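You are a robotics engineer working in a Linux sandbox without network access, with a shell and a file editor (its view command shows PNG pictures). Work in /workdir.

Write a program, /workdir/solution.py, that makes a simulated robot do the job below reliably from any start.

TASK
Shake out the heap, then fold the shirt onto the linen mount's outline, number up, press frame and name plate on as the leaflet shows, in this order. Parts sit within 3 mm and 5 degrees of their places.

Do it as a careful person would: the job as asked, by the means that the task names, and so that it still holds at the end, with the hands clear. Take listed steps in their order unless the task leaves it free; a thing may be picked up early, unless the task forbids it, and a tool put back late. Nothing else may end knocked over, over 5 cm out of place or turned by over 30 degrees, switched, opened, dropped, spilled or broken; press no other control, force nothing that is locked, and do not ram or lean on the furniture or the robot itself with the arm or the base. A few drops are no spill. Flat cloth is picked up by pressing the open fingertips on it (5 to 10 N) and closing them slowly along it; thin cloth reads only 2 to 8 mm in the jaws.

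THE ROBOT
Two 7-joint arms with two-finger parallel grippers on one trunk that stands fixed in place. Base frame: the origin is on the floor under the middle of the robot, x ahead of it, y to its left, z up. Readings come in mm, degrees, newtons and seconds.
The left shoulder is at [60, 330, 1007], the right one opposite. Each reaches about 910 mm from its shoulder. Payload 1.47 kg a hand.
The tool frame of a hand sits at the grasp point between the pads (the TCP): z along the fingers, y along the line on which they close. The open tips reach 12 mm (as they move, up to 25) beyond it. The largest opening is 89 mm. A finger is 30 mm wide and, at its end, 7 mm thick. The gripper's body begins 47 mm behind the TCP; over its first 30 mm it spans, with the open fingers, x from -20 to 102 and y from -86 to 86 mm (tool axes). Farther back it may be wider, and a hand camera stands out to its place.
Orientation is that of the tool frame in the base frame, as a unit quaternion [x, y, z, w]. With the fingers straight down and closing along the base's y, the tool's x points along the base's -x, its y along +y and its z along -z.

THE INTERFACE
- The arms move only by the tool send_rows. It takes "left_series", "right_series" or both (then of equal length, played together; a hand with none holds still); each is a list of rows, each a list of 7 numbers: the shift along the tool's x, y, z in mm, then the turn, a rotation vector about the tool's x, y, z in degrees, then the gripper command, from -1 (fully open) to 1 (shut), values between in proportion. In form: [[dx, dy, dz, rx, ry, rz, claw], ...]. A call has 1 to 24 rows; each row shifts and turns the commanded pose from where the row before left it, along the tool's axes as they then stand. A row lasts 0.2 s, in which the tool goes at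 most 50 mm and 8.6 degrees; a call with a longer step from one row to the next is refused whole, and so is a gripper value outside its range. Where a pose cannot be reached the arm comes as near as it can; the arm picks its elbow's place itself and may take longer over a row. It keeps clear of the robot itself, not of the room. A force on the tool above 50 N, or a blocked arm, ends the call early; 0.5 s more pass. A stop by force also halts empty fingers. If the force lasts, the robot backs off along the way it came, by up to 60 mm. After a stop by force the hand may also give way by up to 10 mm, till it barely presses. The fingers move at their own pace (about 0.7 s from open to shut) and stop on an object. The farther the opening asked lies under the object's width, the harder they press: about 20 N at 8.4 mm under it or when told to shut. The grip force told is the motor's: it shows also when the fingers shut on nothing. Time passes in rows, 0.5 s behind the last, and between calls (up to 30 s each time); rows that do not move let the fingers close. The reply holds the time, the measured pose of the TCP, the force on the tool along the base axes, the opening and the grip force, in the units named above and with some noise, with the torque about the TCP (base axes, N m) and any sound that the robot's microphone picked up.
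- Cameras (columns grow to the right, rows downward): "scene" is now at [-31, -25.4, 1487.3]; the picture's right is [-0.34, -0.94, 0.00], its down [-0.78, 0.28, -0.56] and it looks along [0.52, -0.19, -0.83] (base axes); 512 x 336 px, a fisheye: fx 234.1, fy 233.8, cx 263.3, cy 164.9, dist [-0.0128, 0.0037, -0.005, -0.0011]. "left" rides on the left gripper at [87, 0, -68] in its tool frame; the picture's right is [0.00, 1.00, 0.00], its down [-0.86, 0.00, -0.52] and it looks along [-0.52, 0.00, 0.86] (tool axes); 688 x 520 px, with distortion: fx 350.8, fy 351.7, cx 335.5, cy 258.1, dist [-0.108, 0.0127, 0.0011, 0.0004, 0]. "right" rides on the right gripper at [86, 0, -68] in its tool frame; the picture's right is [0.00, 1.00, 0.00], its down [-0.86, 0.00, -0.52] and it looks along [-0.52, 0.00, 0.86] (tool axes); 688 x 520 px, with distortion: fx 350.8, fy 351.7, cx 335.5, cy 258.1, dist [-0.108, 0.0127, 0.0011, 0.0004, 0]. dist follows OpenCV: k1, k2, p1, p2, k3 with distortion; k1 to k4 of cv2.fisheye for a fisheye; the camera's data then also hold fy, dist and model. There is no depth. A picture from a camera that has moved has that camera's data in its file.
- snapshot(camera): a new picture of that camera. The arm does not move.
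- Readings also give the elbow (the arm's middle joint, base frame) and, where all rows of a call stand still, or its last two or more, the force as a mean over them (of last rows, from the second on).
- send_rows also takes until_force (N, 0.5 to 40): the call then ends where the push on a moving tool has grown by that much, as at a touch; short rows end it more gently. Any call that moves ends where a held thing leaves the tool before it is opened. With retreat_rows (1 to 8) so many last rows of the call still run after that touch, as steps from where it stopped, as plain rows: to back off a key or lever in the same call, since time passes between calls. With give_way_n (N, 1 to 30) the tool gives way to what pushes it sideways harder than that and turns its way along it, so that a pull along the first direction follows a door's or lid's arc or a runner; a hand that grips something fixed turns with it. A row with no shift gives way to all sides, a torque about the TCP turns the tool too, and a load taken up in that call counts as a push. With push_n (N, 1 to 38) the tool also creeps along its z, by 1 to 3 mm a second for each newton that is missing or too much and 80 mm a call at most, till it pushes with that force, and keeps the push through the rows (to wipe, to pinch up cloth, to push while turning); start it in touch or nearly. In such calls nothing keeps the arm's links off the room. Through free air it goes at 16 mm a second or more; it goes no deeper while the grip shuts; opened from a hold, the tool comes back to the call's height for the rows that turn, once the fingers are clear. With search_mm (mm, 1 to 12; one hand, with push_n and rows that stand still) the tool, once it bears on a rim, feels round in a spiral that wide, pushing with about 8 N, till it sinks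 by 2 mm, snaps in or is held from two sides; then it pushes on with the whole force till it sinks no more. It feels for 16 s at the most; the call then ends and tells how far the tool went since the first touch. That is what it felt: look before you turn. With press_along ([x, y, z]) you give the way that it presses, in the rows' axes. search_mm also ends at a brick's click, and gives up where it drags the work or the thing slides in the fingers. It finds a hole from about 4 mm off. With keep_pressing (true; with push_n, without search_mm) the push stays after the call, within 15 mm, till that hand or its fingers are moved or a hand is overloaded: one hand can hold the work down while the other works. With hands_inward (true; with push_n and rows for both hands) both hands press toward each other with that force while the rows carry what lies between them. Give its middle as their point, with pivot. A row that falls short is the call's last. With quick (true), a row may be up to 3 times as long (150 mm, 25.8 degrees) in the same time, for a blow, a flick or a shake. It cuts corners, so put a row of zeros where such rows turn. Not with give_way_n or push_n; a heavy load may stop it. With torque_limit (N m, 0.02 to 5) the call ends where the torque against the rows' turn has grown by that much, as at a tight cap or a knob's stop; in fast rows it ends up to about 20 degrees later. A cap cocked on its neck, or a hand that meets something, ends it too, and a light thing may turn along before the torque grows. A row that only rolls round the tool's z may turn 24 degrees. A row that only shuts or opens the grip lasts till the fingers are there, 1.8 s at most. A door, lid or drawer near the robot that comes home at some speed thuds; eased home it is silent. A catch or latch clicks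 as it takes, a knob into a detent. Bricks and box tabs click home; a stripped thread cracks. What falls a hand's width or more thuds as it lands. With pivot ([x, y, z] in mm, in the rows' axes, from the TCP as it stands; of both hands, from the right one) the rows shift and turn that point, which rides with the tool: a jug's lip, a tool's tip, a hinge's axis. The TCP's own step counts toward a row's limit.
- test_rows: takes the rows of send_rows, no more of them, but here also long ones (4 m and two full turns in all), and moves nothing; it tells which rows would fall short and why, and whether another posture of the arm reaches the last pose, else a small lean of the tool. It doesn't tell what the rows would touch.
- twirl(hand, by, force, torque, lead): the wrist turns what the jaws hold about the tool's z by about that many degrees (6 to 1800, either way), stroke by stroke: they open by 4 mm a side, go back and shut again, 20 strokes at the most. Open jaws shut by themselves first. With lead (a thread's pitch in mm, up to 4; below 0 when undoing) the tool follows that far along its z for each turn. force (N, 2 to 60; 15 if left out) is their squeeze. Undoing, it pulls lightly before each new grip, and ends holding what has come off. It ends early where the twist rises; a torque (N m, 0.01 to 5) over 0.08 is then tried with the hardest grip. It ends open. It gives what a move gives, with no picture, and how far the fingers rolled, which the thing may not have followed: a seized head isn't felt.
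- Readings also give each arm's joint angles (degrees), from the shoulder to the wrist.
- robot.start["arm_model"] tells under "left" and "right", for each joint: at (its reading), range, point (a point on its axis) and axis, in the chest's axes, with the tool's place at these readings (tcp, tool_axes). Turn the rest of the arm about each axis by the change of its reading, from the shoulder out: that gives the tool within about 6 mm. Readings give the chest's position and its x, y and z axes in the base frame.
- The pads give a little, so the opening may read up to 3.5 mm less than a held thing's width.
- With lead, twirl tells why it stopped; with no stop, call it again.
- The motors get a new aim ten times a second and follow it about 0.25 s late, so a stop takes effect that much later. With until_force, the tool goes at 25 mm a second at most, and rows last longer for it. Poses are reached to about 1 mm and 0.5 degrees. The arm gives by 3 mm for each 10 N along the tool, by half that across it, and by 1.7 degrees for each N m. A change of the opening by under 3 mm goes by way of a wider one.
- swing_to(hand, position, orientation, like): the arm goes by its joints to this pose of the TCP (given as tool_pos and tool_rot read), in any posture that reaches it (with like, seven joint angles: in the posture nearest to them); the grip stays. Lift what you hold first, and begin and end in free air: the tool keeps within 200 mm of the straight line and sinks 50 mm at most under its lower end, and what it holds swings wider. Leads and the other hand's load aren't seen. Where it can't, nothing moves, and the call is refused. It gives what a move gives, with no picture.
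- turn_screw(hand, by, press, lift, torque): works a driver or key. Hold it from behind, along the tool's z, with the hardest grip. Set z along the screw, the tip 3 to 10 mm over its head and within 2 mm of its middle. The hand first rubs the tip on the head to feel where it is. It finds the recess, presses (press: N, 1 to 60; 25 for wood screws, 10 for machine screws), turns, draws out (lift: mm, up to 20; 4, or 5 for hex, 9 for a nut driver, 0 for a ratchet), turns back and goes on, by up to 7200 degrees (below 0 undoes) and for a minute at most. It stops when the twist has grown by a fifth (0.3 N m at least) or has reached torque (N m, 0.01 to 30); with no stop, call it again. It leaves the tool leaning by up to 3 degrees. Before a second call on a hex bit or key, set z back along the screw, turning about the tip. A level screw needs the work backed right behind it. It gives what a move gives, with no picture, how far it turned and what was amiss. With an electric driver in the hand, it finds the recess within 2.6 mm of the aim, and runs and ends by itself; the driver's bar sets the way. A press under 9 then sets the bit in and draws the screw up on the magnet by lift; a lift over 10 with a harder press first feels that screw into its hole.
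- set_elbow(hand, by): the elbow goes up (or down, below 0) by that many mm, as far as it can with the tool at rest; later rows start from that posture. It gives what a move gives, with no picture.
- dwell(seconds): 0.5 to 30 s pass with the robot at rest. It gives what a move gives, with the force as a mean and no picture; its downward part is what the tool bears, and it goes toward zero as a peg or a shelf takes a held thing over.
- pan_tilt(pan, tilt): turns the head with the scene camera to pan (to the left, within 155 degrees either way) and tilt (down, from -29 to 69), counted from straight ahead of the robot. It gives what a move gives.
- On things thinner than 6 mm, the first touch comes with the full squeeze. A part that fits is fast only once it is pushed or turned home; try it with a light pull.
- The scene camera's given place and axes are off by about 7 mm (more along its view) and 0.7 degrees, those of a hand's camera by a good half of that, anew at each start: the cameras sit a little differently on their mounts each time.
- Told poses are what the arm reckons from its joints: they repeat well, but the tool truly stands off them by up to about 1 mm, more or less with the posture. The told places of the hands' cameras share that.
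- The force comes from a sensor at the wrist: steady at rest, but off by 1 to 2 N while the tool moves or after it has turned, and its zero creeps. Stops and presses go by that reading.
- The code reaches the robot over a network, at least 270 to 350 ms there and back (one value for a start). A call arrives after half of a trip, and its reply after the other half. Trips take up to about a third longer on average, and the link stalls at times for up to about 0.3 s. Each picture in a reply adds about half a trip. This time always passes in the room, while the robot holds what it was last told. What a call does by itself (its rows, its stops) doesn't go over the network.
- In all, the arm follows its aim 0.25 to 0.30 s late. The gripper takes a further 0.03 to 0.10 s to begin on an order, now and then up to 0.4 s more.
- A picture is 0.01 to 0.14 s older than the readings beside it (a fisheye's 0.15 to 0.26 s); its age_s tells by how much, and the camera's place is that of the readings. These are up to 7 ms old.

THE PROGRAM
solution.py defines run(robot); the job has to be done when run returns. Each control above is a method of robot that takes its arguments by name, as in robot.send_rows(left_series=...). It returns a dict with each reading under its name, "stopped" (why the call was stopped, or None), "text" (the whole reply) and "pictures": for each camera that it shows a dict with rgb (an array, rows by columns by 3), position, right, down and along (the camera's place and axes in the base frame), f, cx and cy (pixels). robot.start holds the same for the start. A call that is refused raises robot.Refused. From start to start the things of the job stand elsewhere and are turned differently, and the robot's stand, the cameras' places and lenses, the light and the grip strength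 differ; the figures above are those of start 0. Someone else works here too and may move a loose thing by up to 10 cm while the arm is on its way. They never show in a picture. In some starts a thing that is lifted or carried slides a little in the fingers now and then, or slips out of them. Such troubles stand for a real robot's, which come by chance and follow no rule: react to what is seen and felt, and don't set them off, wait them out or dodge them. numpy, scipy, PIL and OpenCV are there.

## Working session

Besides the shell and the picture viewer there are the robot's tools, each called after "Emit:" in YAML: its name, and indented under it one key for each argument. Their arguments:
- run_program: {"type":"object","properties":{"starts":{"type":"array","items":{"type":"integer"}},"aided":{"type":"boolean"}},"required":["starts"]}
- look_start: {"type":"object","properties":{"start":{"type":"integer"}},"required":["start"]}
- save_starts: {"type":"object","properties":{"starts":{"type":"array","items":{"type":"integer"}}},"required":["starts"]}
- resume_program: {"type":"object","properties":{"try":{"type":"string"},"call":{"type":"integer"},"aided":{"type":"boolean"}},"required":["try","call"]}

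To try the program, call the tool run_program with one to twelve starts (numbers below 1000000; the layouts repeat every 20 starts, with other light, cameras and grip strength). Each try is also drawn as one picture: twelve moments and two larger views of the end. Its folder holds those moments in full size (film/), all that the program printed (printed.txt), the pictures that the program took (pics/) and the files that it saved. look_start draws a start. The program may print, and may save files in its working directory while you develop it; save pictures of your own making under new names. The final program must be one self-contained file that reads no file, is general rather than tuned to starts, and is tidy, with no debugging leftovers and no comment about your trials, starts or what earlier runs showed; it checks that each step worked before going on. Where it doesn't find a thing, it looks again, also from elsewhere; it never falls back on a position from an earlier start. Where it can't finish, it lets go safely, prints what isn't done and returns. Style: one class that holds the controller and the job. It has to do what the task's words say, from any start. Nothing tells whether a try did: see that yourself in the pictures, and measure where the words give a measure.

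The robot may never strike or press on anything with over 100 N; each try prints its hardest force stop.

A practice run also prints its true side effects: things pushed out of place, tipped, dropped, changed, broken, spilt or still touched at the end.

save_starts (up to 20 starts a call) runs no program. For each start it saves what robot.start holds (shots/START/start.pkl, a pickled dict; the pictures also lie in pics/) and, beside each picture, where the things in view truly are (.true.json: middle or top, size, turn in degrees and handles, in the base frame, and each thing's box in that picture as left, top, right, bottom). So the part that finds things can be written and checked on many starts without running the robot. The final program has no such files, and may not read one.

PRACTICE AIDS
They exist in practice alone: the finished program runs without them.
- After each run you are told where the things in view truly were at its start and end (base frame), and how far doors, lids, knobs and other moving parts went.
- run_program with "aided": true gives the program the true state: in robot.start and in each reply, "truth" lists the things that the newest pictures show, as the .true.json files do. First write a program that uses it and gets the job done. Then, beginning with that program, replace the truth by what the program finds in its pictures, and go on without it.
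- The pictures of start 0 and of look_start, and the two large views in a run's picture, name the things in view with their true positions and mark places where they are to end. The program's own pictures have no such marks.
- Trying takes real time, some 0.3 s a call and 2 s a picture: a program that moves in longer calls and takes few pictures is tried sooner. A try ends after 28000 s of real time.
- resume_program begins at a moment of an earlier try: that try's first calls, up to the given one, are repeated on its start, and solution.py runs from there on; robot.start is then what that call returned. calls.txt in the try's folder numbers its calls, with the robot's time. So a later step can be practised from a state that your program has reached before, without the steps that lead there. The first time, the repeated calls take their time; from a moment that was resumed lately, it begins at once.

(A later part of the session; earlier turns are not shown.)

Emit:
run_program:
  starts: [96,97,98,99,100,101,102,103,105,106,107,113]
  aided: true

```text
start 96: the program ran to its end; ended at 535 s after 204 calls; force stops 0; side effects: none; picture: runs/018_start96/film.png
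truly, at the start (base frame, mm): blue team shirt middle [381.0, -18.0, 770.0], its own corners (two of the hem, then the upper outer ends) [[451.0, -11.0, 742.0], [397.0, -17.0, 741.0], [345.0, 83.0, 741.0], [441.0, -94.0, 741.0]], the middle of its top edge [296.0, 8.0, 744.0], 20% lying open; glazed box frame middle [421.0, -324.0, 787.0], turned -97.0 degrees; name plate middle [248.0, -303.0, 757.0], turned -97.0 degrees; box frame board middle [390.0, -321.0, 748.0], turned -97.0 degrees; linen mount middle [380.0, 349.0, 759.0], turned -90.0 degrees; mounting pad middle [380.0, 349.0, 749.0], turned -90.0 degrees
truly, at the end (base frame, mm): blue team shirt middle [376.0, 348.0, 781.0], its own corners (two of the hem, then the upper outer ends) [[495.0, 406.0, 782.0], [472.0, 317.0, 790.0], [412.0, 382.0, 782.0], [428.0, 319.0, 777.0]], the middle of its top edge [477.0, 331.0, 788.0], 25% lying open; glazed box frame middle [379.0, 349.0, 796.0], turned -90.0 degrees; name plate middle [242.0, 349.0, 832.0], turned -89.0 degrees; linen mount middle [379.0, 349.0, 759.0], turned -90.0 degrees; box frame board middle [391.0, -321.0, 748.0], turned -97.0 degrees; mounting pad middle [380.0, 349.0, 749.0], turned -90.0 degrees
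shirt None
g None
g None

start 97: the program ran to its end; ended at 1086 s after 401 calls; force stops 0; side effects: none; picture: runs/018_start97/film.png
truly, at the start (base frame, mm): blue team shirt middle [399.0, -93.0, 770.0], its own corners (two of the hem, then the upper outer ends) [[329.0, -101.0, 742.0], [383.0, -95.0, 741.0], [435.0, -195.0, 741.0], [339.0, -18.0, 741.0]], the middle of its top edge [484.0, -119.0, 744.0], 20% lying open; glazed box frame middle [406.0, -473.0, 787.0], turned -88.0 degrees; name plate middle [232.0, -478.0, 757.0], turned -88.0 degrees; linen mount middle [380.0, 249.0, 759.0], turned -90.0 degrees; mounting pad middle [380.0, 249.0, 749.0], turned -90.0 degrees; box frame board middle [375.0, -474.0, 748.0], turned -88.0 degrees
truly, at the end (base frame, mm): blue team shirt middle [386.0, 259.0, 783.0], its own corners (two of the hem, then the upper outer ends) [[490.0, 297.0, 774.0], [476.0, 226.0, 783.0], [430.0, 288.0, 785.0], [434.0, 232.0, 793.0]], the middle of its top edge [491.0, 271.0, 773.0], 25% lying open; glazed box frame middle [381.0, 259.0, 796.0], turned -90.0 degrees; name plate middle [244.0, 258.0, 832.0], turned -90.0 degrees; linen mount middle [381.0, 259.0, 759.0], turned -90.0 degrees; box frame board middle [376.0, -474.0, 748.0], turned -88.0 degrees; mounting pad middle [381.0, 259.0, 749.0], turned -90.0 degrees
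shirt None
g None
g None

start 98: the program ran to its end; ended at 1025 s after 368 calls; force stops 0; side effects: none; picture: runs/018_start98/film.png
truly, at the start (base frame, mm): blue team shirt middle [398.0, -93.0, 770.0], its own corners (two of the hem, then the upper outer ends) [[329.0, -101.0, 742.0], [383.0, -95.0, 741.0], [435.0, -195.0, 741.0], [339.0, -18.0, 741.0]], the middle of its top edge [484.0, -120.0, 744.0], 20% lying open; glazed box frame middle [409.0, -459.0, 787.0], turned -87.0 degrees; name plate middle [235.0, -468.0, 757.0], turned -87.0 degrees; linen mount middle [380.0, 249.0, 759.0], turned -90.0 degrees; mounting pad middle [380.0, 249.0, 749.0], turned -90.0 degrees
truly, at the end (base frame, mm): blue team shirt middle [369.0, 240.0, 783.0], its own corners (two of the hem, then the upper outer ends) [[470.0, 274.0, 793.0], [465.0, 214.0, 791.0], [372.0, 200.0, 782.0], [405.0, 253.0, 775.0]], the middle of its top edge [478.0, 232.0, 781.0], 23% lying open; glazed box frame middle [381.0, 249.0, 796.0], turned -90.0 degrees; name plate middle [243.0, 249.0, 832.0], turned -90.0 degrees; linen mount middle [381.0, 249.0, 759.0], turned -90.0 degrees; mounting pad middle [380.0, 249.0, 749.0], turned -90.0 degrees
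shirt None
g None

start 99: the program ran to its end; ended at 1041 s after 401 calls; force stops 0; side effects: none; picture: runs/018_start99/film.png
truly, at the start (base frame, mm): blue team shirt middle [381.0, -219.0, 770.0], its own corners (two of the hem, then the upper outer ends) [[451.0, -211.0, 742.0], [397.0, -217.0, 741.0], [345.0, -117.0, 741.0], [441.0, -294.0, 741.0]], the middle of its top edge [296.0, -192.0, 744.0], 20% lying open; glazed box frame middle [407.0, -532.0, 787.0], turned -96.0 degrees; name plate middle [233.0, -513.0, 757.0], turned -96.0 degrees; linen mount middle [380.0, 149.0, 759.0], turned -90.0 degrees; mounting pad middle [380.0, 149.0, 749.0], turned -90.0 degrees
truly, at the end (base frame, mm): blue team shirt middle [375.0, 140.0, 784.0], its own corners (two of the hem, then the upper outer ends) [[497.0, 192.0, 780.0], [467.0, 102.0, 775.0], [405.0, 108.0, 791.0], [415.0, 128.0, 779.0]], the middle of its top edge [467.0, 124.0, 777.0], 24% lying open; glazed box frame middle [380.0, 149.0, 796.0], turned -90.0 degrees; name plate middle [242.0, 148.0, 832.0], turned -90.0 degrees; box frame board middle [377.0, -529.0, 748.0], turned -96.0 degrees; linen mount middle [380.0, 149.0, 759.0], turned -90.0 degrees; mounting pad middle [380.0, 149.0, 749.0], turned -90.0 degrees
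shirt None
g None
g None

start 100: the program ran to its end; ended at 586 s after 231 calls; force stops 0; side effects: none; picture: runs/018_start100/film.png
truly, at the start (base frame, mm): blue team shirt middle [399.0, -93.0, 770.0], its own corners (two of the hem, then the upper outer ends) [[329.0, -101.0, 742.0], [383.0, -95.0, 741.0], [435.0, -195.0, 741.0], [339.0, -18.0, 741.0]], the middle of its top edge [484.0, -119.0, 744.0], 20% lying open; glazed box frame middle [412.0, -461.0, 787.0], turned -92.0 degrees; name plate middle [238.0, -453.0, 757.0], turned -92.0 degrees; linen mount middle [380.0, 249.0, 759.0], turned -90.0 degrees; mounting pad middle [380.0, 249.0, 749.0], turned -90.0 degrees
truly, at the end (base frame, mm): blue team shirt middle [368.0, 253.0, 782.0], its own corners (two of the hem, then the upper outer ends) [[473.0, 300.0, 777.0], [473.0, 236.0, 774.0], [419.0, 260.0, 797.0], [415.0, 224.0, 781.0]], the middle of its top edge [471.0, 243.0, 774.0], 25% lying open; glazed box frame middle [380.0, 250.0, 796.0], turned -90.0 degrees; name plate middle [243.0, 249.0, 832.0], turned -90.0 degrees; box frame board middle [379.0, -459.0, 748.0], turned -92.0 degrees; linen mount middle [380.0, 250.0, 759.0], turned -90.0 degrees; mounting pad middle [380.0, 249.0, 749.0], turned -90.0 degrees
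shirt None
g None
g None

start 101: the program ran to its end; ended at 1047 s after 413 calls; force stops 0; side effects: none; picture: runs/018_start101/film.png
truly, at the start (base frame, mm): blue team shirt middle [398.0, -93.0, 770.0], its own corners (two of the hem, then the upper outer ends) [[329.0, -101.0, 742.0], [383.0, -95.0, 741.0], [435.0, -195.0, 741.0], [339.0, -18.0, 741.0]], the middle of its top edge [484.0, -120.0, 744.0], 20% lying open; glazed box frame middle [415.0, -471.0, 787.0], turned -90.0 degrees; name plate middle [240.0, -470.0, 757.0], turned -90.0 degrees; linen mount middle [380.0, 249.0, 759.0], turned -90.0 degrees
truly, at the end (base frame, mm): blue team shirt middle [365.0, 250.0, 781.0], its own corners (two of the hem, then the upper outer ends) [[479.0, 281.0, 775.0], [471.0, 223.0, 789.0], [370.0, 285.0, 779.0], [403.0, 225.0, 772.0]], the middle of its top edge [465.0, 255.0, 788.0], 25% lying open; glazed box frame middle [374.0, 247.0, 796.0], turned -89.0 degrees; name plate middle [283.0, 202.0, 826.0], turned -90.0 degrees; box frame board middle [380.0, -471.0, 748.0], turned -90.0 degrees; linen mount middle [374.0, 247.0, 759.0], turned -89.0 degrees; mounting pad middle [374.0, 248.0, 749.0], turned -89.0 degrees
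shirt None
g None
g the frame's holes are not seen

start 102: the program ran to its end; ended at 867 s after 337 calls; force stops 0; side effects: none; picture: runs/018_start102/film.png
truly, at the start (base frame, mm): blue team shirt middle [382.0, -118.0, 770.0], its own corners (two of the hem, then the upper outer ends) [[452.0, -111.0, 742.0], [397.0, -117.0, 741.0], [345.0, -17.0, 741.0], [441.0, -194.0, 741.0]], the middle of its top edge [296.0, -92.0, 744.0], 20% lying open; glazed box frame middle [424.0, -459.0, 787.0], turned -92.0 degrees; name plate middle [250.0, -451.0, 757.0], turned -92.0 degrees; linen mount middle [380.0, 249.0, 759.0], turned -90.0 degrees; mounting pad middle [380.0, 249.0, 749.0], turned -90.0 degrees
truly, at the end (base frame, mm): blue team shirt middle [378.0, 251.0, 782.0], its own corners (two of the hem, then the upper outer ends) [[492.0, 320.0, 781.0], [476.0, 184.0, 779.0], [407.0, 277.0, 782.0], [411.0, 265.0, 772.0]], the middle of its top edge [478.0, 243.0, 771.0], 26% lying open; glazed box frame middle [381.0, 250.0, 796.0], turned -90.0 degrees; name plate middle [244.0, 249.0, 832.0], turned -91.0 degrees; box frame board middle [394.0, -457.0, 748.0], turned -92.0 degrees; linen mount middle [381.0, 250.0, 759.0], turned -90.0 degrees; mounting pad middle [381.0, 250.0, 749.0], turned -90.0 degrees
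shirt None
g None
g None

start 103: the program ran to its end; ended at 662 s after 262 calls; force stops 0; side effects: none; picture: runs/018_start103/film.png
truly, at the start (base frame, mm): blue team shirt middle [399.0, -93.0, 770.0], its own corners (two of the hem, then the upper outer ends) [[329.0, -101.0, 742.0], [383.0, -95.0, 741.0], [435.0, -195.0, 741.0], [339.0, -18.0, 741.0]], the middle of its top edge [484.0, -119.0, 744.0], 20% lying open; glazed box frame middle [411.0, -470.0, 787.0], turned -85.0 degrees; name plate middle [237.0, -486.0, 757.0], turned -85.0 degrees; box frame board middle [380.0, -473.0, 748.0], turned -85.0 degrees; linen mount middle [380.0, 249.0, 759.0], turned -90.0 degrees; mounting pad middle [380.0, 249.0, 749.0], turned -90.0 degrees
truly, at the end (base frame, mm): blue team shirt middle [378.0, 246.0, 781.0], its own corners (two of the hem, then the upper outer ends) [[493.0, 283.0, 777.0], [472.0, 199.0, 785.0], [400.0, 271.0, 791.0], [397.0, 184.0, 780.0]], the middle of its top edge [483.0, 250.0, 779.0], 25% lying open; glazed box frame middle [380.0, 249.0, 796.0], turned -90.0 degrees; name plate middle [243.0, 248.0, 832.0], turned -90.0 degrees; box frame board middle [380.0, -473.0, 748.0], turned -85.0 degrees; linen mount middle [380.0, 249.0, 759.0], turned -90.0 degrees; mounting pad middle [380.0, 249.0, 749.0], turned -90.0 degrees
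shirt None
g None
g None

start 105: the program ran to its end; ended at 977 s after 359 calls; force stops 0; side effects: none; picture: runs/018_start105/film.png
truly, at the start (base frame, mm): blue team shirt middle [398.0, -193.0, 770.0], its own corners (two of the hem, then the upper outer ends) [[329.0, -201.0, 742.0], [383.0, -195.0, 741.0], [435.0, -295.0, 741.0], [339.0, -118.0, 741.0]], the middle of its top edge [484.0, -220.0, 744.0], 20% lying open; glazed box frame middle [414.0, -541.0, 787.0], turned -80.0 degrees; name plate middle [243.0, -570.0, 757.0], turned -80.0 degrees; linen mount middle [380.0, 149.0, 759.0], turned -90.0 degrees; mounting pad middle [380.0, 149.0, 749.0], turned -90.0 degrees; box frame board middle [384.0, -546.0, 748.0], turned -80.0 degrees
truly, at the end (base frame, mm): blue team shirt middle [376.0, 158.0, 783.0], its own corners (two of the hem, then the upper outer ends) [[480.0, 198.0, 773.0], [469.0, 127.0, 773.0], [387.0, 168.0, 793.0], [393.0, 137.0, 776.0]], the middle of its top edge [476.0, 165.0, 783.0], 22% lying open; glazed box frame middle [381.0, 158.0, 796.0], turned -90.0 degrees; name plate middle [244.0, 158.0, 832.0], turned -91.0 degrees; box frame board middle [383.0, -547.0, 748.0], turned -80.0 degrees; linen mount middle [381.0, 158.0, 759.0], turned -90.0 degrees; mounting pad middle [381.0, 158.0, 749.0], turned -90.0 degrees
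shirt None
g None
g None

start 106: the program ran to its end; ended at 1010 s after 356 calls; force stops 0; side effects: none; picture: runs/018_start106/film.png
truly, at the start (base frame, mm): blue team shirt middle [382.0, -218.0, 770.0], its own corners (two of the hem, then the upper outer ends) [[452.0, -211.0, 742.0], [397.0, -217.0, 741.0], [345.0, -117.0, 741.0], [441.0, -294.0, 741.0]], the middle of its top edge [296.0, -192.0, 744.0], 20% lying open; glazed box frame middle [406.0, -531.0, 787.0], turned -92.0 degrees; name plate middle [232.0, -525.0, 757.0], turned -92.0 degrees; linen mount middle [380.0, 149.0, 759.0], turned -90.0 degrees; mounting pad middle [380.0, 149.0, 749.0], turned -90.0 degrees
truly, at the end (base frame, mm): blue team shirt middle [376.0, 147.0, 781.0], its own corners (two of the hem, then the upper outer ends) [[474.0, 183.0, 772.0], [475.0, 138.0, 778.0], [423.0, 155.0, 779.0], [418.0, 127.0, 776.0]], the middle of its top edge [484.0, 149.0, 771.0], 26% lying open; glazed box frame middle [418.0, -210.0, 776.0], turned -92.0 degrees; name plate middle [232.0, -525.0, 757.0], turned -92.0 degrees; linen mount middle [380.0, 149.0, 759.0], turned -90.0 degrees; mounting pad middle [380.0, 149.0, 749.0], turned -90.0 degrees; box frame board middle [375.0, -530.0, 748.0], turned -92.0 degrees
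shirt None

start 107: the program ran to its end; ended at 675 s after 266 calls; force stops 0; side effects: none; picture: runs/018_start107/film.png
truly, at the start (base frame, mm): blue team shirt middle [398.0, -193.0, 770.0], its own corners (two of the hem, then the upper outer ends) [[329.0, -201.0, 742.0], [383.0, -195.0, 741.0], [435.0, -295.0, 741.0], [339.0, -118.0, 741.0]], the middle of its top edge [484.0, -220.0, 744.0], 20% lying open; glazed box frame middle [416.0, -560.0, 787.0], turned -92.0 degrees; name plate middle [242.0, -554.0, 757.0], turned -92.0 degrees; linen mount middle [380.0, 149.0, 759.0], turned -90.0 degrees; mounting pad middle [380.0, 149.0, 749.0], turned -90.0 degrees
truly, at the end (base frame, mm): blue team shirt middle [376.0, 152.0, 782.0], its own corners (two of the hem, then the upper outer ends) [[488.0, 196.0, 775.0], [473.0, 128.0, 783.0], [405.0, 196.0, 798.0], [408.0, 198.0, 793.0]], the middle of its top edge [476.0, 128.0, 784.0], 25% lying open; glazed box frame middle [379.0, 150.0, 796.0], turned -90.0 degrees; name plate middle [242.0, 149.0, 832.0], turned -90.0 degrees; box frame board middle [385.0, -559.0, 748.0], turned -92.0 degrees; linen mount middle [379.0, 150.0, 759.0], turned -90.0 degrees; mounting pad middle [380.0, 149.0, 749.0], turned -90.0 degrees
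shirt None
g None
g None

start 113: the program ran to its end; ended at 1188 s after 433 calls; force stops 0; side effects: none; picture: runs/018_start113/film.png
truly, at the start (base frame, mm): blue team shirt middle [398.0, -193.0, 770.0], its own corners (two of the hem, then the upper outer ends) [[329.0, -201.0, 742.0], [383.0, -195.0, 741.0], [435.0, -295.0, 741.0], [339.0, -118.0, 741.0]], the middle of its top edge [484.0, -220.0, 744.0], 20% lying open; glazed box frame middle [413.0, -506.0, 787.0], turned -85.0 degrees; name plate middle [240.0, -520.0, 757.0], turned -85.0 degrees; linen mount middle [380.0, 149.0, 759.0], turned -90.0 degrees; mounting pad middle [380.0, 149.0, 749.0], turned -90.0 degrees
truly, at the end (base frame, mm): blue team shirt middle [388.0, 147.0, 786.0], its own corners (two of the hem, then the upper outer ends) [[444.0, 204.0, 769.0], [452.0, 89.0, 772.0], [426.0, 62.0, 780.0], [467.0, 172.0, 781.0]], the middle of its top edge [497.0, 121.0, 777.0], 23% lying open; glazed box frame middle [380.0, 149.0, 796.0], turned -90.0 degrees; name plate middle [243.0, 149.0, 832.0], turned -90.0 degrees; box frame board middle [384.0, -508.0, 748.0], turned -85.0 degrees; linen mount middle [380.0, 149.0, 759.0], turned -90.0 degrees; mounting pad middle [380.0, 150.0, 749.0], turned -90.0 degrees
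shirt None
g None
g None
```

```bash
cd /workdir; cp -r src old/src018; python3 dev/seq.py 018; grep -E "ONMOUNT|REQUIRE|AGAIN|TIME CAP|Traceback" runs/018_start*/log.txt | sed 's/runs.018_start//; s/.log.txt//' | cut -c1-200; grep -hE "^ *! " runs/018_start*/log.txt | sed 's/^ *//' | sort | uniq -c | sort -rn; grep -m1 SHOT runs/018_start96/log.txt
```

```text
96 | U 413 314 452 H+ swap H- lay FLAT@1564 side tuck side tuck hem@2011 mount@2265 frame@2680 plate@2817 END@2904
97 | U 494 ![stretch_and_lay: stopped in row 8 (left hand): the held thing ] | U 545 H+ swap H- lay FLAT@1454 side tuck side tuck hem@1906 mount@2267 | U 449 | U 434 | C H- lay H- lay FLAT@3859 side tuck side tuck hem@4500 mount@4644 frame@4796 ![fit_frame: pretended] frame@4939 plate@5009 END@5072
98 | U 341 365 449 H- lay FLAT@1454 side tuck side tuck hem@1860 mount@2077 | U 305 404 455 | U 374 431 | U 428 H+ swap H- lay FLAT@4404 side tuck side tuck hem@4688 mount@4830 frame@4983 ![fit_frame: the fingers missed the frame's rail] frame@5070 plate@5134 press CAP END@5203
99 | U 446 | C H+ swap H- lay FLAT@1368 side tuck side tuck hem@1845 mount@2038 | U 299 371 530 | C H+ swap H- lay FLAT@3587 side tuck side tuck hem@4055 mount@4180 frame@4431 ![fit_frame: pretended] frame@4585 ![fit_frame: stopped in row 11 (left hand): the held thing] frame@4642 plate@4723 END@4799
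100 | U 362 404 488 | C H- lay FLAT@1578 side tuck side tuck hem@2052 mount@2315 frame@2722 plate@2868 press END@2986
101 | U 416 431 | U 467 | C H+ swap H- lay FLAT@2063 side tuck side tuck hem@2503 mount@2692 frame@3043 ![fit_frame: pretended] frame@3199 plate@3274 (REQ the name plate is not at its place) ![fit_plate: the name plate is not at its place] plate@3360 ![fit_plate: the frame's holes are not seen] plate@3430 ![fit_plate: the frame's holes are not seen] plate@3482 shift shift ![fit_plate: the fingers missed the name plate] plate@3640 shift ![fit_plate: the fingers missed the name plate] plate@3677 shift ![fit_plate: the frame's holes are not seen] END@3793
102 | U 392 455 | C H+ swap H- lay FLAT@1627 side tuck side tuck hem@2119 mount@2335 frame@2863 ![fit_frame: the fingers missed the frame's rail] frame@2972 plate@3070 ![fit_plate: stopped in row 8 (right hand): the held thing] plate@3118 shift ![fit_plate: the fingers missed the name plate] plate@3227 shift ![fit_plate: the fingers missed the name plate] plate@3267 shift END@3396
103 | U 338 386 404 401 521 H- lay FLAT@1591 side tuck side tuck hem@2150 mount@2344 frame@2763 ![fit_frame: pretended] frame@2933 ![fit_frame: stopped in row 10 (left hand): the held thing] frame@3000 plate@3086 END@3179
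105 | U 461 H+ swap H- lay FLAT@1225 side tuck side tuck hem@1705 mount@1873 | U 302 482 | C H+ swap H- lay FLAT@3376 side tuck side tuck hem@3904 mount@4091 frame@4305 ![fit_frame: pretended] frame@4456 plate@4527 press END@4622
106 | U 467 | C H+ swap H- lay FLAT@1404 side tuck side tuck hem@1793 mount@1970 | U 488 H- lay H- lay | U 365 410 377 455 | C H- lay H- lay FLAT@4628 side tuck side tuck hem@4885 mount@5014 frame@5150 CAP END@5196
107 | U 440 | U 461 | C H+ swap H- lay FLAT@1645 side tuck side tuck hem@2285 mount@2503 frame@2779 ![fit_frame: pretended] frame@2943 plate@3022 END@3100
113 | U 476 H+ swap H- lay H- lay FLAT@1336 side tuck side tuck hem@1933 mount@2256 | U 503 | U 407 443 | U 434 H+ swap H- lay H- lay FLAT@4221 side tuck side tuck hem@4593 mount@4691 (REQ the shirt does not lie neatly in the outline) frame@4932 (REQ the shirt does not lie neatly in the outline) ![fit_frame: pretended] frame@5064 plate@5122 END@5184
100:ONMOUNT sides [[7.0, 8.0], [-3.0, 16.0]] size 214 185 print [-9. -3.]
100:ONMOUNT sides [[7.0, 4.0], [-5.0, 12.0]] size 213 182 print [-9. -3.]
100:ONMOUNT sides [[7.0, 4.0], [-6.0, 8.0]] size 212 182 print [-9. -3.]
100:ONMOUNT sides [[7.0, 4.0], [-6.0, 6.0]] size 212 182 print [-9. -4.]
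101:ONMOUNT sides [[-1.0, -2.0], [1.0, 10.0]] size 214 180 print [-7. 10.]
101:ONMOUNT sides [[-1.0, -2.0], [1.0, 6.0]] size 215 180 print [-6. 10.]
101:ONMOUNT sides [[-1.0, -2.0], [1.0, 6.0]] size 215 180 print [-6. 10.]
101:REQUIRE FAILED the name plate is not at its place
102:ONMOUNT sides [[-2.0, 12.0], [0.0, 28.0]] size 218 193 print [-29.   1.]
102:ONMOUNT sides [[-4.0, 6.0], [1.0, 16.0]] size 217 187 print [-29.   1.]
102:ONMOUNT sides [[-4.0, 6.0], [1.0, 18.0]] size 216 182 print [-29.   0.]
102:ONMOUNT sides [[-4.0, 6.0], [2.0, 10.0]] size 216 183 print [-29.  -0.]
103:ONMOUNT sides [[-5.0, 10.0], [9.0, 4.0]] size 220 182 print [-2.  2.]
103:ONMOUNT sides [[-7.0, 6.0], [9.0, 4.0]] size 219 180 print [-2.  3.]
103:ONMOUNT sides [[-7.0, 6.0], [9.0, 4.0]] size 218 180 print [-2.  3.]
105:ONMOUNT sides [[4.0, -4.0], [-10.0, 9.0]] size 211 174 print [-8.  7.]
105:ONMOUNT sides [[3.0, -4.0], [-10.0, 2.0]] size 210 173 print [-8.  6.]
105:AGAIN None
105:ONMOUNT sides [[-5.0, -8.0], [-2.0, 4.0]] size 209 160 print [-1. 12.]
105:ONMOUNT sides [[-5.0, -8.0], [-1.0, 4.0]] size 209 160 print [-0. 12.]
106:ONMOUNT sides [[-12.0, 26.0], [3.0, 4.0]] size 211 189 print [-20.  -4.]
106:ONMOUNT sides [[-12.0, 12.0], [6.0, 4.0]] size 211 185 print [-19.  -2.]
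106:ONMOUNT sides [[-12.0, 10.0], [6.0, 4.0]] size 211 184 print [-19.  -2.]
106:ONMOUNT sides [[-12.0, 10.0], [5.0, 4.0]] size 212 185 print [-19.  -3.]
106:AGAIN None
106:ONMOUNT sides [[-2.0, 4.0], [5.0, 2.0]] size 222 176 print [-24.  -4.]
106:TIME CAP
107:ONMOUNT sides [[-5.0, 12.0], [-3.0, 6.0]] size 208 180 print [-30.  -9.]
107:ONMOUNT sides [[-5.0, 2.0], [-3.0, 6.0]] size 210 177 print [-30.  -9.]
107:ONMOUNT sides [[-5.0, 2.0], [-3.0, 6.0]] size 210 177 print [-30.  -9.]
113:ONMOUNT sides [[-13.0, 12.0], [13.0, 4.0]] size 215 177 print [-16.   4.]
113:ONMOUNT sides [[-14.0, 4.0], [8.0, 4.0]] size 212 174 print [-16.   5.]
113:AGAIN None
113:ONMOUNT sides [[-13.0, 5.0], [11.0, 7.0]] size 216 170 print [-2. 25.]
113:ONMOUNT sides [[-13.0, 5.0], [11.0, -1.0]] size 216 169 print [-2. 25.]
113:ONMOUNT sides [[-13.0, 4.0], [9.0, -0.0]] size 216 169 print [-2. 25.]
113:REQUIRE FAILED the shirt does not lie neatly in the outline
113:ONMOUNT sides [[-13.0, 6.0], [9.0, -1.0]] size 215 169 print [-2. 25.]
113:REQUIRE FAILED the shirt does not lie neatly in the outline
96:ONMOUNT sides [[-2.0, 12.0], [6.0, 10.0]] size 219 181 print [-2. -8.]
96:ONMOUNT sides [[-2.0, 6.0], [6.0, 4.0]] size 219 179 print [-2. -7.]
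97:ONMOUNT sides [[-17.0, -8.0], [7.0, -4.0]] size 209 158 print [-12.  -8.]
97:AGAIN None
97:ONMOUNT sides [[-12.0, 6.0], [8.0, 2.0]] size 216 170 print [-16.  14.]
97:ONMOUNT sides [[-12.0, 6.0], [8.0, 2.0]] size 216 170 print [-16.  14.]
98:ONMOUNT sides [[3.0, 2.0], [1.0, 6.0]] size 218 174 print [ -6. -10.]
98:AGAIN None
98:ONMOUNT sides [[3.0, 0.0], [8.0, -14.0]] size 224 161 print [-30. -10.]
98:TIME CAP
99:ONMOUNT sides [[-5.0, 0.0], [0.0, 2.0]] size 211 171 print [-3.  6.]
99:AGAIN None
99:ONMOUNT sides [[-1.0, 14.0], [7.0, -3.0]] size 217 171 print [ -2. -16.]
99:ONMOUNT sides [[-1.0, 8.0], [7.0, -3.0]] size 218 170 print [ -2. -15.]
99:ONMOUNT sides [[-1.0, 4.0], [7.0, -3.0]] size 218 170 print [ -1. -15.]
99:ONMOUNT sides [[-1.0, 4.0], [7.0, -2.0]] size 218 170 print [ -1. -15.]
      7 ! seat_frame: pretended
      7 ! fit_frame: pretended
      7 ! carry_frame: pretended
      4 ! pick_plate: the fingers missed the name plate
      4 ! grip_plate: the fingers missed the name plate
      4 ! fit_plate: the fingers missed the name plate
      3 ! seat_plate: the frame's holes are not seen
      3 ! fit_plate: the frame's holes are not seen
      3 ! aim_plate: the frame's holes are not seen
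      2 ! shift_plate: the fingers missed the name plate
      2 ! grip_rails: the fingers missed the frame's rail
      2 ! fit_frame: the fingers missed the frame's rail
      2 ! carry_frame: the fingers missed the frame's rail
      1 ! stretch_and_lay: stopped in row 8 (left hand): the held thing left the tool; the commanded pose is now the measured one
      1 ! fit_plate: the name plate is not at its place
      1 ! fit_plate: stopped in row 8 (right hand): the held thing left the tool; the commanded pose is now the measured one
      1 ! fit_frame: stopped in row 11 (left hand): the held thing left the tool; the commanded pose is now the measured one
      1 ! fit_frame: stopped in row 10 (left hand): the held thing left the tool; the commanded pose is now the measured one
      1 ! carry_plate: stopped in row 8 (right hand): the held thing left the tool; the commanded pose is now the measured one
      1 ! carry_frame: stopped in row 11 (left hand): the held thing left the tool; the commanded pose is now the measured one
      1 ! carry_frame: stopped in row 10 (left hand): the held thing left the tool; the commanded pose is now the measured one
SHOT ['pictures', 'stopped', 'taken', 'text', 'truth'] taken
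```

```bash
cd /workdir && wc -l src/*.py && cat src/e_frame.py
```

```text
  256 src/a_geometry.py
  115 src/b_cloth.py
   62 src/b_plate.py
  246 src/c_control.py
  405 src/d_shirt.py
  326 src/e_frame.py
 1410 total

    # ---- The frame

    def set_down(self):
        """Lowers a rigid thing that is still held till it stands, and takes the hands away."""
        self.halt()
        holding = [hand for hand in HANDS if self.holds(hand)]
        with suppress(Mishap):
            if holding:
                self.move(self.shifted(holding, -130 * Z), 6, until_force=5)
        with suppress(Mishap):
            self.open_up(HANDS)
            self.play()
        self.park()

    def open_up(self, hands):
        self.plan(self.shifted(hands, gap=45.0), rows=3)
        self.plan({hand: moved(self.aim[hand], Z * max(self.table + 230 - self.aim[hand].place[2], 0)) for hand in hands}, 35)

    def find_frame(self):
        """Looks for the frame where it was last, then all along its way."""
        way = [(400, self.mount[1] - away) for away in range(0, 900, 175)]
        self.frame, self.rim = self.locate(FRAME, self.rim, [self.frame, *sorted(way, key=lambda xy: abs(xy[1] - self.frame[1]))])

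    def on_rails(self, rails, pose, heights, gap=0.0):
        """Poses astride the frame's side rails, at the given places in its plane, for a pose of the frame."""
        return {hand: Pose(at(placed(pose, spot), heights[hand]), pose[2], 0.0, 0.0, gap) for hand, spot in rails.items()}

    def grip_rails(self, rails):
        """Feels down to the glass with each hand and grips; gives the hands' heights."""
        glass = self.table + self.rim - GLASS + TIP
        over = self.on_rails(rails, self.frame, dict.fromkeys(rails, glass), 45.0)
        self.park()
        for hand, pose in over.items():
            self.swing(hand, moved(pose, 130 * Z))
        self.move({hand: moved(pose, 22 * Z) for hand, pose in over.items()}, 25)
        heights = {}
        for hand, pose in over.items():
            if not self.move({hand: moved(pose, -24 * Z)}, 3, until_force=3):
                raise Mishap("the frame is not where it was seen")
            heights[hand] = self.aim[hand].place[2] + 0.5
            self.move(self.on_rails({hand: rails[hand]}, self.frame, heights, 45.0))
        self.plan(self.shifted(rails, gap=0.0), rows=3)
        self.move(self.shifted(rails), rows=3)
        if not all(self.holds(hand, RAIL - 6) and not self.holds(hand, RAIL + 5) for hand in rails):
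            raise Mishap("the fingers missed the frame's rail")
        return heights

    def draw_frame(self):
        """Slides the frame off its board into the lane, where both hands reach it."""
        rails = {"right": (0.0, (FRAME.size[1] - RAIL) / 2)}
        self.grip_rails(rails)
        way = toward(self.frame[2] + 90) * (self.mount[1] - 360 - self.frame[1]) / toward(self.frame[2] + 90)[1]
        self.plan(self.shifted(rails, 6 * Z), 3)
        self.move(self.shifted(rails, at(way, 0.0)), 15)
        self.frame, self.rim = self.frame + (*way, 0.0), FRAME_HEIGHT
        self.move(self.shifted(rails, -25 * Z), 3, until_force=5)
        self.open_up(rails)

    def seat_frame(self, rails, home):
        """Lowers the held frame over the linen, feels for the fit and presses it home; home are the hands' heights then."""
        def lacking():
            return max(self.aim[hand].place[2] - home[hand] for hand in HANDS)

        self.clicks = 0
        self.move(self.on_rails(rails, self.mount, {hand: home[hand] + 20 for hand in HANDS}), 12)
        self.frame, self.rim = self.mount.copy(), SEAT_TOP + FRAME_HEIGHT
        self.move(self.on_rails(rails, self.mount, {hand: home[hand] - 2 for hand in HANDS}), 2, until_force=6)
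        if lacking() > 13:
            raise Mishap("the frame stands on something")
        spiral = ((0, 0), (1, 0), (1, 1), (0, 1), (-1, 1), (-1, 0), (-1, -1), (0, -1), (1, -1), (2, -0.5), (2, 0.5), (0, 0.5), (-2, 0.5), (-2, -0.5))
        for step in spiral:
            if self.clicks or lacking() < 4.5:
                break
            heights = {hand: self.aim[hand].place[2] for hand in HANDS}
            self.move(self.on_rails(rails, self.mount + (*np.multiply(step, 2.6), 0), heights), rows=3, push_n=4)
        for force in (12, 22):
            if self.clicks or lacking() > 6:
                break
            self.move(self.shifted(HANDS), rows=5, push_n=force)
        if not self.clicks and lacking() > 1:
            raise Mishap("the frame does not click home")
        self.framed = True

    def carry_frame(self):
        """Lifts the frame with both hands, carries it over the mount and presses it on."""
        rails = {hand: SIDE[hand] * np.array([-60.0, (FRAME.size[1] - RAIL) / 2]) for hand in HANDS}
        heights = self.grip_rails(rails)
        home = dict.fromkeys(HANDS, self.table + SEAT_TOP + FRAME_HEIGHT - GLASS + TIP + 0.5)
        clear = {hand: home[hand] + LINEN_TOP - SEAT_TOP + 55 for hand in HANDS}
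        self.plan(self.on_rails(rails, self.frame, {hand: heights[hand] + 8 for hand in HANDS}), 4)
        self.plan(self.on_rails(rails, self.frame + 0.15 * (self.mount - self.frame), clear), 18)
        self.move(self.on_rails(rails, self.mount, clear), 25)
        if not all(self.holds(hand, RAIL - 6) for hand in HANDS):
            raise Mishap("the frame slipped")
        try:
            self.seat_frame(rails, home)
        except Mishap:
            self.take_frame_back(rails, clear)
            raise
        self.open_up(HANDS)

    def take_frame_back(self, rails, clear):
        """Returns a frame that does not fit to the lane, and looks at the mount and the shirt again."""
        self.halt()
        if all(self.holds(hand, RAIL - 6) for hand in HANDS):
            self.move(self.on_rails(rails, self.mount, clear), 12)
            self.frame, self.rim = self.mount - (0, 360, 0), FRAME_HEIGHT
            self.move(self.on_rails(rails, self.frame, clear), 25)
            self.set_down()
            self.check_mount()
            self.tidy_shirt()

    def fit_frame(self):
        """Brings the frame within reach of both hands, and onto the mount."""
        self.find_frame()
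        if self.frame[1] < self.mount[1] - 420:
            self.draw_frame()
            self.find_frame()
        if self.frame[1] < self.mount[1] - 270:
            self.check_mount()
        if not self.framed:
            self.carry_frame()
            self.find_frame()
        if np.linalg.norm(self.frame[:2] - self.mount[:2]) > 20:
            self.framed = False
            raise Mishap("the frame does not sit on the mount")

    # ---- The name plate

    def find_plate(self):
        """Looks for the plate where it was last, then all along its way; sets its pose and gives what it lies on."""
        way = [(x, self.mount[1] - away) for x in (280, 500) for away in range(0, 900, 170)]
        for xy in [self.plate[:2], *sorted(way, key=lambda xy: np.linalg.norm(xy - self.plate[:2]))]:
            hand = "left" if xy[1] > 0 else "right"
            floor = max(self.ground(np.array(xy)) - self.table, BOARD_TOP)
            view = self.look_down(hand, xy, floor + 300, heading_of(np.subtract(xy, SHOULDER[hand][:2])) + 130 * SIDE[hand])
            pose = find_brass(view, self.table + floor + PLATE_HEIGHT, xy, 110)
            if pose is not None:
                self.plate = pose
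                on_glass = beyond(self.frame, FRAME.size, pose[:2]) < -RAIL
                return max(self.ground(pose[:2]) - GLASS * on_glass, self.table + BOARD_TOP)
        raise Mishap("the name plate is not found")

    def astride(self, hand, plate, height, gap=0.0):
        """A leaning pose with the fingers' lower corners at that height beside a plate; the camera looks straight down."""
        return Pose(at(plate, height + 28.7), plate[2] - 90.0 * SIDE[hand], -30.0, 0.0, gap)

    def see_plate(self, hand, floor):
        """Takes the plate's pose from a close picture, straight from above; gives how far it has rolled."""
        pose = self.astride(hand, self.plate, floor + 60, 60.0)
        pose = moved(pose, -at(axes_of(pose) @ CAMERA, 0.0))
        if self.aim[hand].place[2] > pose.place[2] + 50:
            self.swing(hand, moved(pose, 100 * Z))
        self.plan({hand: pose})
        self.move(self.shifted([hand]), rows=2)
        view, top = self.look(hand), floor + PLATE_HEIGHT - 2
        self.plate = self.found(find_brass(view, top, self.plate, 20), "the name plate is not where it was expected")
        return plate_roll(view, top, self.plate)

    def feel_down(self, hand, depth):
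        self.require(self.move(self.shifted([hand], -depth * Z), 3, until_force=2.5), "nothing is felt under the hand")

    def grip_plate(self, hand, pose, width, rises):
        """Feels down beside the plate, then rises by steps till the fingers close on just its width."""
        self.move({hand: pose}, 15)
        self.feel_down(hand, 45)
        for rise in rises:
            self.plan(self.shifted([hand], gap=pose.gap), rows=2)
            self.plan(self.shifted([hand], rise * Z), rows=2)
            self.plan(self.shifted([hand], gap=0.0), rows=3)
            self.move(self.shifted([hand]), rows=3)
            if not self.holds(hand, width + 1):
                break
        if not self.holds(hand, width - 8) or self.holds(hand, width + 1):
            self.cramped = not self.cramped
            raise Mishap("the fingers missed the name plate")
        self.cramped = False

    def shift_plate(self, hand, floor, roll):
        """Sets a toppled or hemmed-in plate down on the free table; held by its ends, it is rolled on toward its pins."""
        place = np.array([440.0, self.mount[1] - 255, 0.0])
        if roll and self.cramped:
            self.grip_plate(hand, self.astride(hand, self.plate, floor + 20, 36.0), PLATE.size[0] + 4, [0.7])
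            end = self.astride(hand, place, self.table + 30)
        else:
            first, last = {180: (25, -65), 90: (25, -65), 38: (25, -13), 0: (25, 25), -38: (-20, 22), -90: (-20, 45)}[roll]
            if first < 0 and self.plate[0] < 360:
                first = last = 25
            ahead = 19.5 * np.sin(np.radians(first)) - {180: 8.0, 90: -5.5}.get(roll, 1.0) * np.cos(np.radians(first))
            grip = Pose(at(placed(self.plate, (ahead, 0)), floor + 45), self.plate[2], first, 0.0, 76.0)
            hand, end = "left" if self.plate[1] > 150 else "right", Pose(at(place, self.table + 62), 0.0, last, 0.0, 0.0)
            self.park()
            self.swing(hand, moved(grip, 130 * Z))
            self.grip_plate(hand, grip, PLATE.size[1] + 2, [3.0])
        width = self.reading[hand + "_finger_gap"]
        self.plan(self.shifted([hand], 28 * Z), 10)
        self.plan({hand: self.aim[hand]._replace(place=at(place, self.aim[hand].place[2]), heading=end.heading)}, 30)
        self.plate = place
        self.move({hand: end}, 20)
        self.feel_down(hand, 50)
        self.plan(self.shifted([hand], gap=width + 2), rows=2)
        self.plan(self.shifted([hand], gap=width + 14), rows=3)
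        self.plan(self.shifted([hand], 40 * Z), 10)
        self.park()

    def pick_plate(self):
        """Makes sure that the plate stands on its pins and grips it above them; gives the hand and what it stood on."""
        for _ in range(7):
            floor = self.find_plate()
            pose = self.astride("right", self.plate, floor)
            arm = pose.place - WRIST * axes_of(pose)[:, 2] - SHOULDER["right"]
            hand = "right" if np.linalg.norm(arm) > EASY_REACH[0] else "left"
            self.park()
            roll = self.see_plate(hand, floor)
            if roll == 0 and not (self.cramped and floor < self.table + PAD_TOP):
                self.grip_plate(hand, self.astride(hand, self.plate, floor + 20, 34.0), PLATE.size[0], (PINS, 1.2, 1.2, 3.6, 5.2))
                return hand, floor
            self.shift_plate(hand, floor, roll)
        raise Mishap("the name plate does not stand on its pins")

    def carry_plate(self, hand, floor, seat):
        """Carries the plate to the frame, low over the table so that it has not far to fall."""
        rim = self.table + self.rim
        self.move(self.shifted([hand], 12 * Z), 3)
        if self.plate[1] < seat[1] - 270:
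            self.plan({hand: self.astride(hand, self.plate + (90 * (self.plate[0] < 330), 60, 0), floor + 18)}, 30)
            self.move({hand: self.astride(hand, seat + (90, -230, 0), floor + 18)}, 30)
            self.plate = seat + (70, -170, 0)
            self.plan({hand: self.astride(hand, seat + (50, -200, 0), rim + 16)}, 30)
        else:
            self.plan({hand: self.astride(hand, self.plate, rim + 16)}, 15)
        self.move({hand: self.astride(hand, seat + (40, 45 * SIDE[hand], 0), rim + 16)}, 30)
        self.plate = seat

    def aim_plate(self, hand, seat):
        """Sees the held plate and its holes in one picture, and gives the place that brings them together."""
        rim = self.table + self.rim
        beside = np.array([*placed(seat, (40, 45 * SIDE[hand])), seat[2]])
        self.plan({hand: self.astride(hand, beside, rim + 16)}, 25)
        self.move(self.shifted([hand]), rows=3)
        view = self.look(hand)
        held = self.found(find_rectangle(view, PLATE, rim + 16 + PLATE_HEIGHT - PINS, beside, 20), "the name plate is not seen in the fingers")
        holes = self.found(find_holes(view, rim, seat), "the frame's holes are not seen")
        return np.array([*holes[:2], seat[2]]) + beside - held[0]

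    def push_down(self, hand, force, **options):
        self.move(self.shifted([hand]), rows=3, push_n=force, press_along=(-axes_of(self.aim[hand])[2]).tolist(), **options)

    def seat_plate(self, hand, seat):
        """Feels the held plate's pins into their holes in the near rail, too lightly to tip the frame."""
        rim, clicks = self.table + self.rim, self.clicks

        def sunk():
            return self.clicks > clicks or self.aim[hand].place[2] < self.astride(hand, seat, rim + PINS / 2).place[2]

        for _ in range(3):
            target = self.aim_plate(hand, seat)
            self.plan({hand: self.astride(hand, target, rim + 16)}, 15)
            self.plan({hand: self.astride(hand, target, rim + PINS + 4)}, 5)
            self.move(self.shifted([hand]), rows=2)
            self.move(self.shifted([hand], -14 * Z), 1.5, until_force=2)
            if not sunk():
                self.push_down(hand, 6, search_mm=4)
            if sunk():
                return
            self.plan(self.shifted([hand], 10 * Z), 5)
        self.move({hand: self.astride(hand, seat + (60, 0, 0), rim + 18)}, 15)
        raise Mishap("the name plate's pins do not find their holes")

    def press_plate(self, hand, seat):
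        """Presses on the plate with shut fingers while the other hand holds the frame down by its glass."""
        other, rim = OTHER[hand], self.table + self.rim
        hold = self.reach(other, at(placed(self.frame, (60, 40 * SIDE[other])), rim - GLASS + 8), tilt=(0, 15 * SIDE[other]), gap=0.0)
        self.swing(other, moved(hold, 110 * Z))
        self.move({other: hold} | self.shifted([hand], gap=0.0), 15)
        self.feel_down(other, 22)
        self.push_down(other, 15, keep_pressing=True)
        for force in (12, 22):
            self.move(self.shifted([hand], -18 * Z), 2, until_force=force)
            flush = self.aim[hand].place[2] < self.astride(hand, seat, rim + PINS + 1).place[2]
            self.move(self.shifted([hand], 8 * Z))
            if self.clicks >= 2:
                break
        self.move(self.shifted([other], 30 * Z), 10)
        self.park([other])
        self.require(self.clicks >= 2 or flush, "the name plate does not click home")

    def fit_plate(self):
        """Carries the name plate to the frame's near rail and presses it on."""
        self.rim = SEAT_TOP + FRAME_HEIGHT
        seat = np.array([*placed(self.frame, ((RAIL - FRAME.size[0] - 1) / 2, 0)), self.frame[2]])
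        hand, floor = self.pick_plate()
        self.carry_plate(hand, floor, seat)
        self.seat_plate(hand, seat)
        self.plan(self.shifted([hand], gap=30.0), rows=3)
        self.move(self.shifted([hand], 16 * Z), 8)
        if self.clicks < 2:
            self.press_plate(hand, seat)
        self.see_plate(hand, self.table + self.rim - PINS)
        self.require(np.linalg.norm(self.plate[:2] - seat[:2]) < 6, "the name plate is not at its place")
        self.park()

    # ---- The job

    def persist(self, step, recover, tries):
        """Tries a step till it works; gives the last mishap if it never does."""
        for _ in range(tries):
            try:
                return step()
            except Mishap as mishap:
                last = mishap
                recover()
        return last

    def run(self):
        steps = [("finding the mount and the frame", self.survey, self.halt, 4),
                 ("folding the shirt onto the mount", self.mount_shirt, self.put_cloth_down, 8),
                 ("pressing the frame on", self.fit_frame, self.set_down, 8),
                 ("pressing the name plate on", self.fit_plate, self.set_down, 8)]
        for k, (_, step, recover, tries) in enumerate(steps):
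            mishap = self.persist(step, recover, tries)
            if mishap:
                print(f"Not done: {'; '.join(left[0] for left in steps[k:])} ({mishap}).")
                return
        print("The shirt is framed and the name plate is on.")
```

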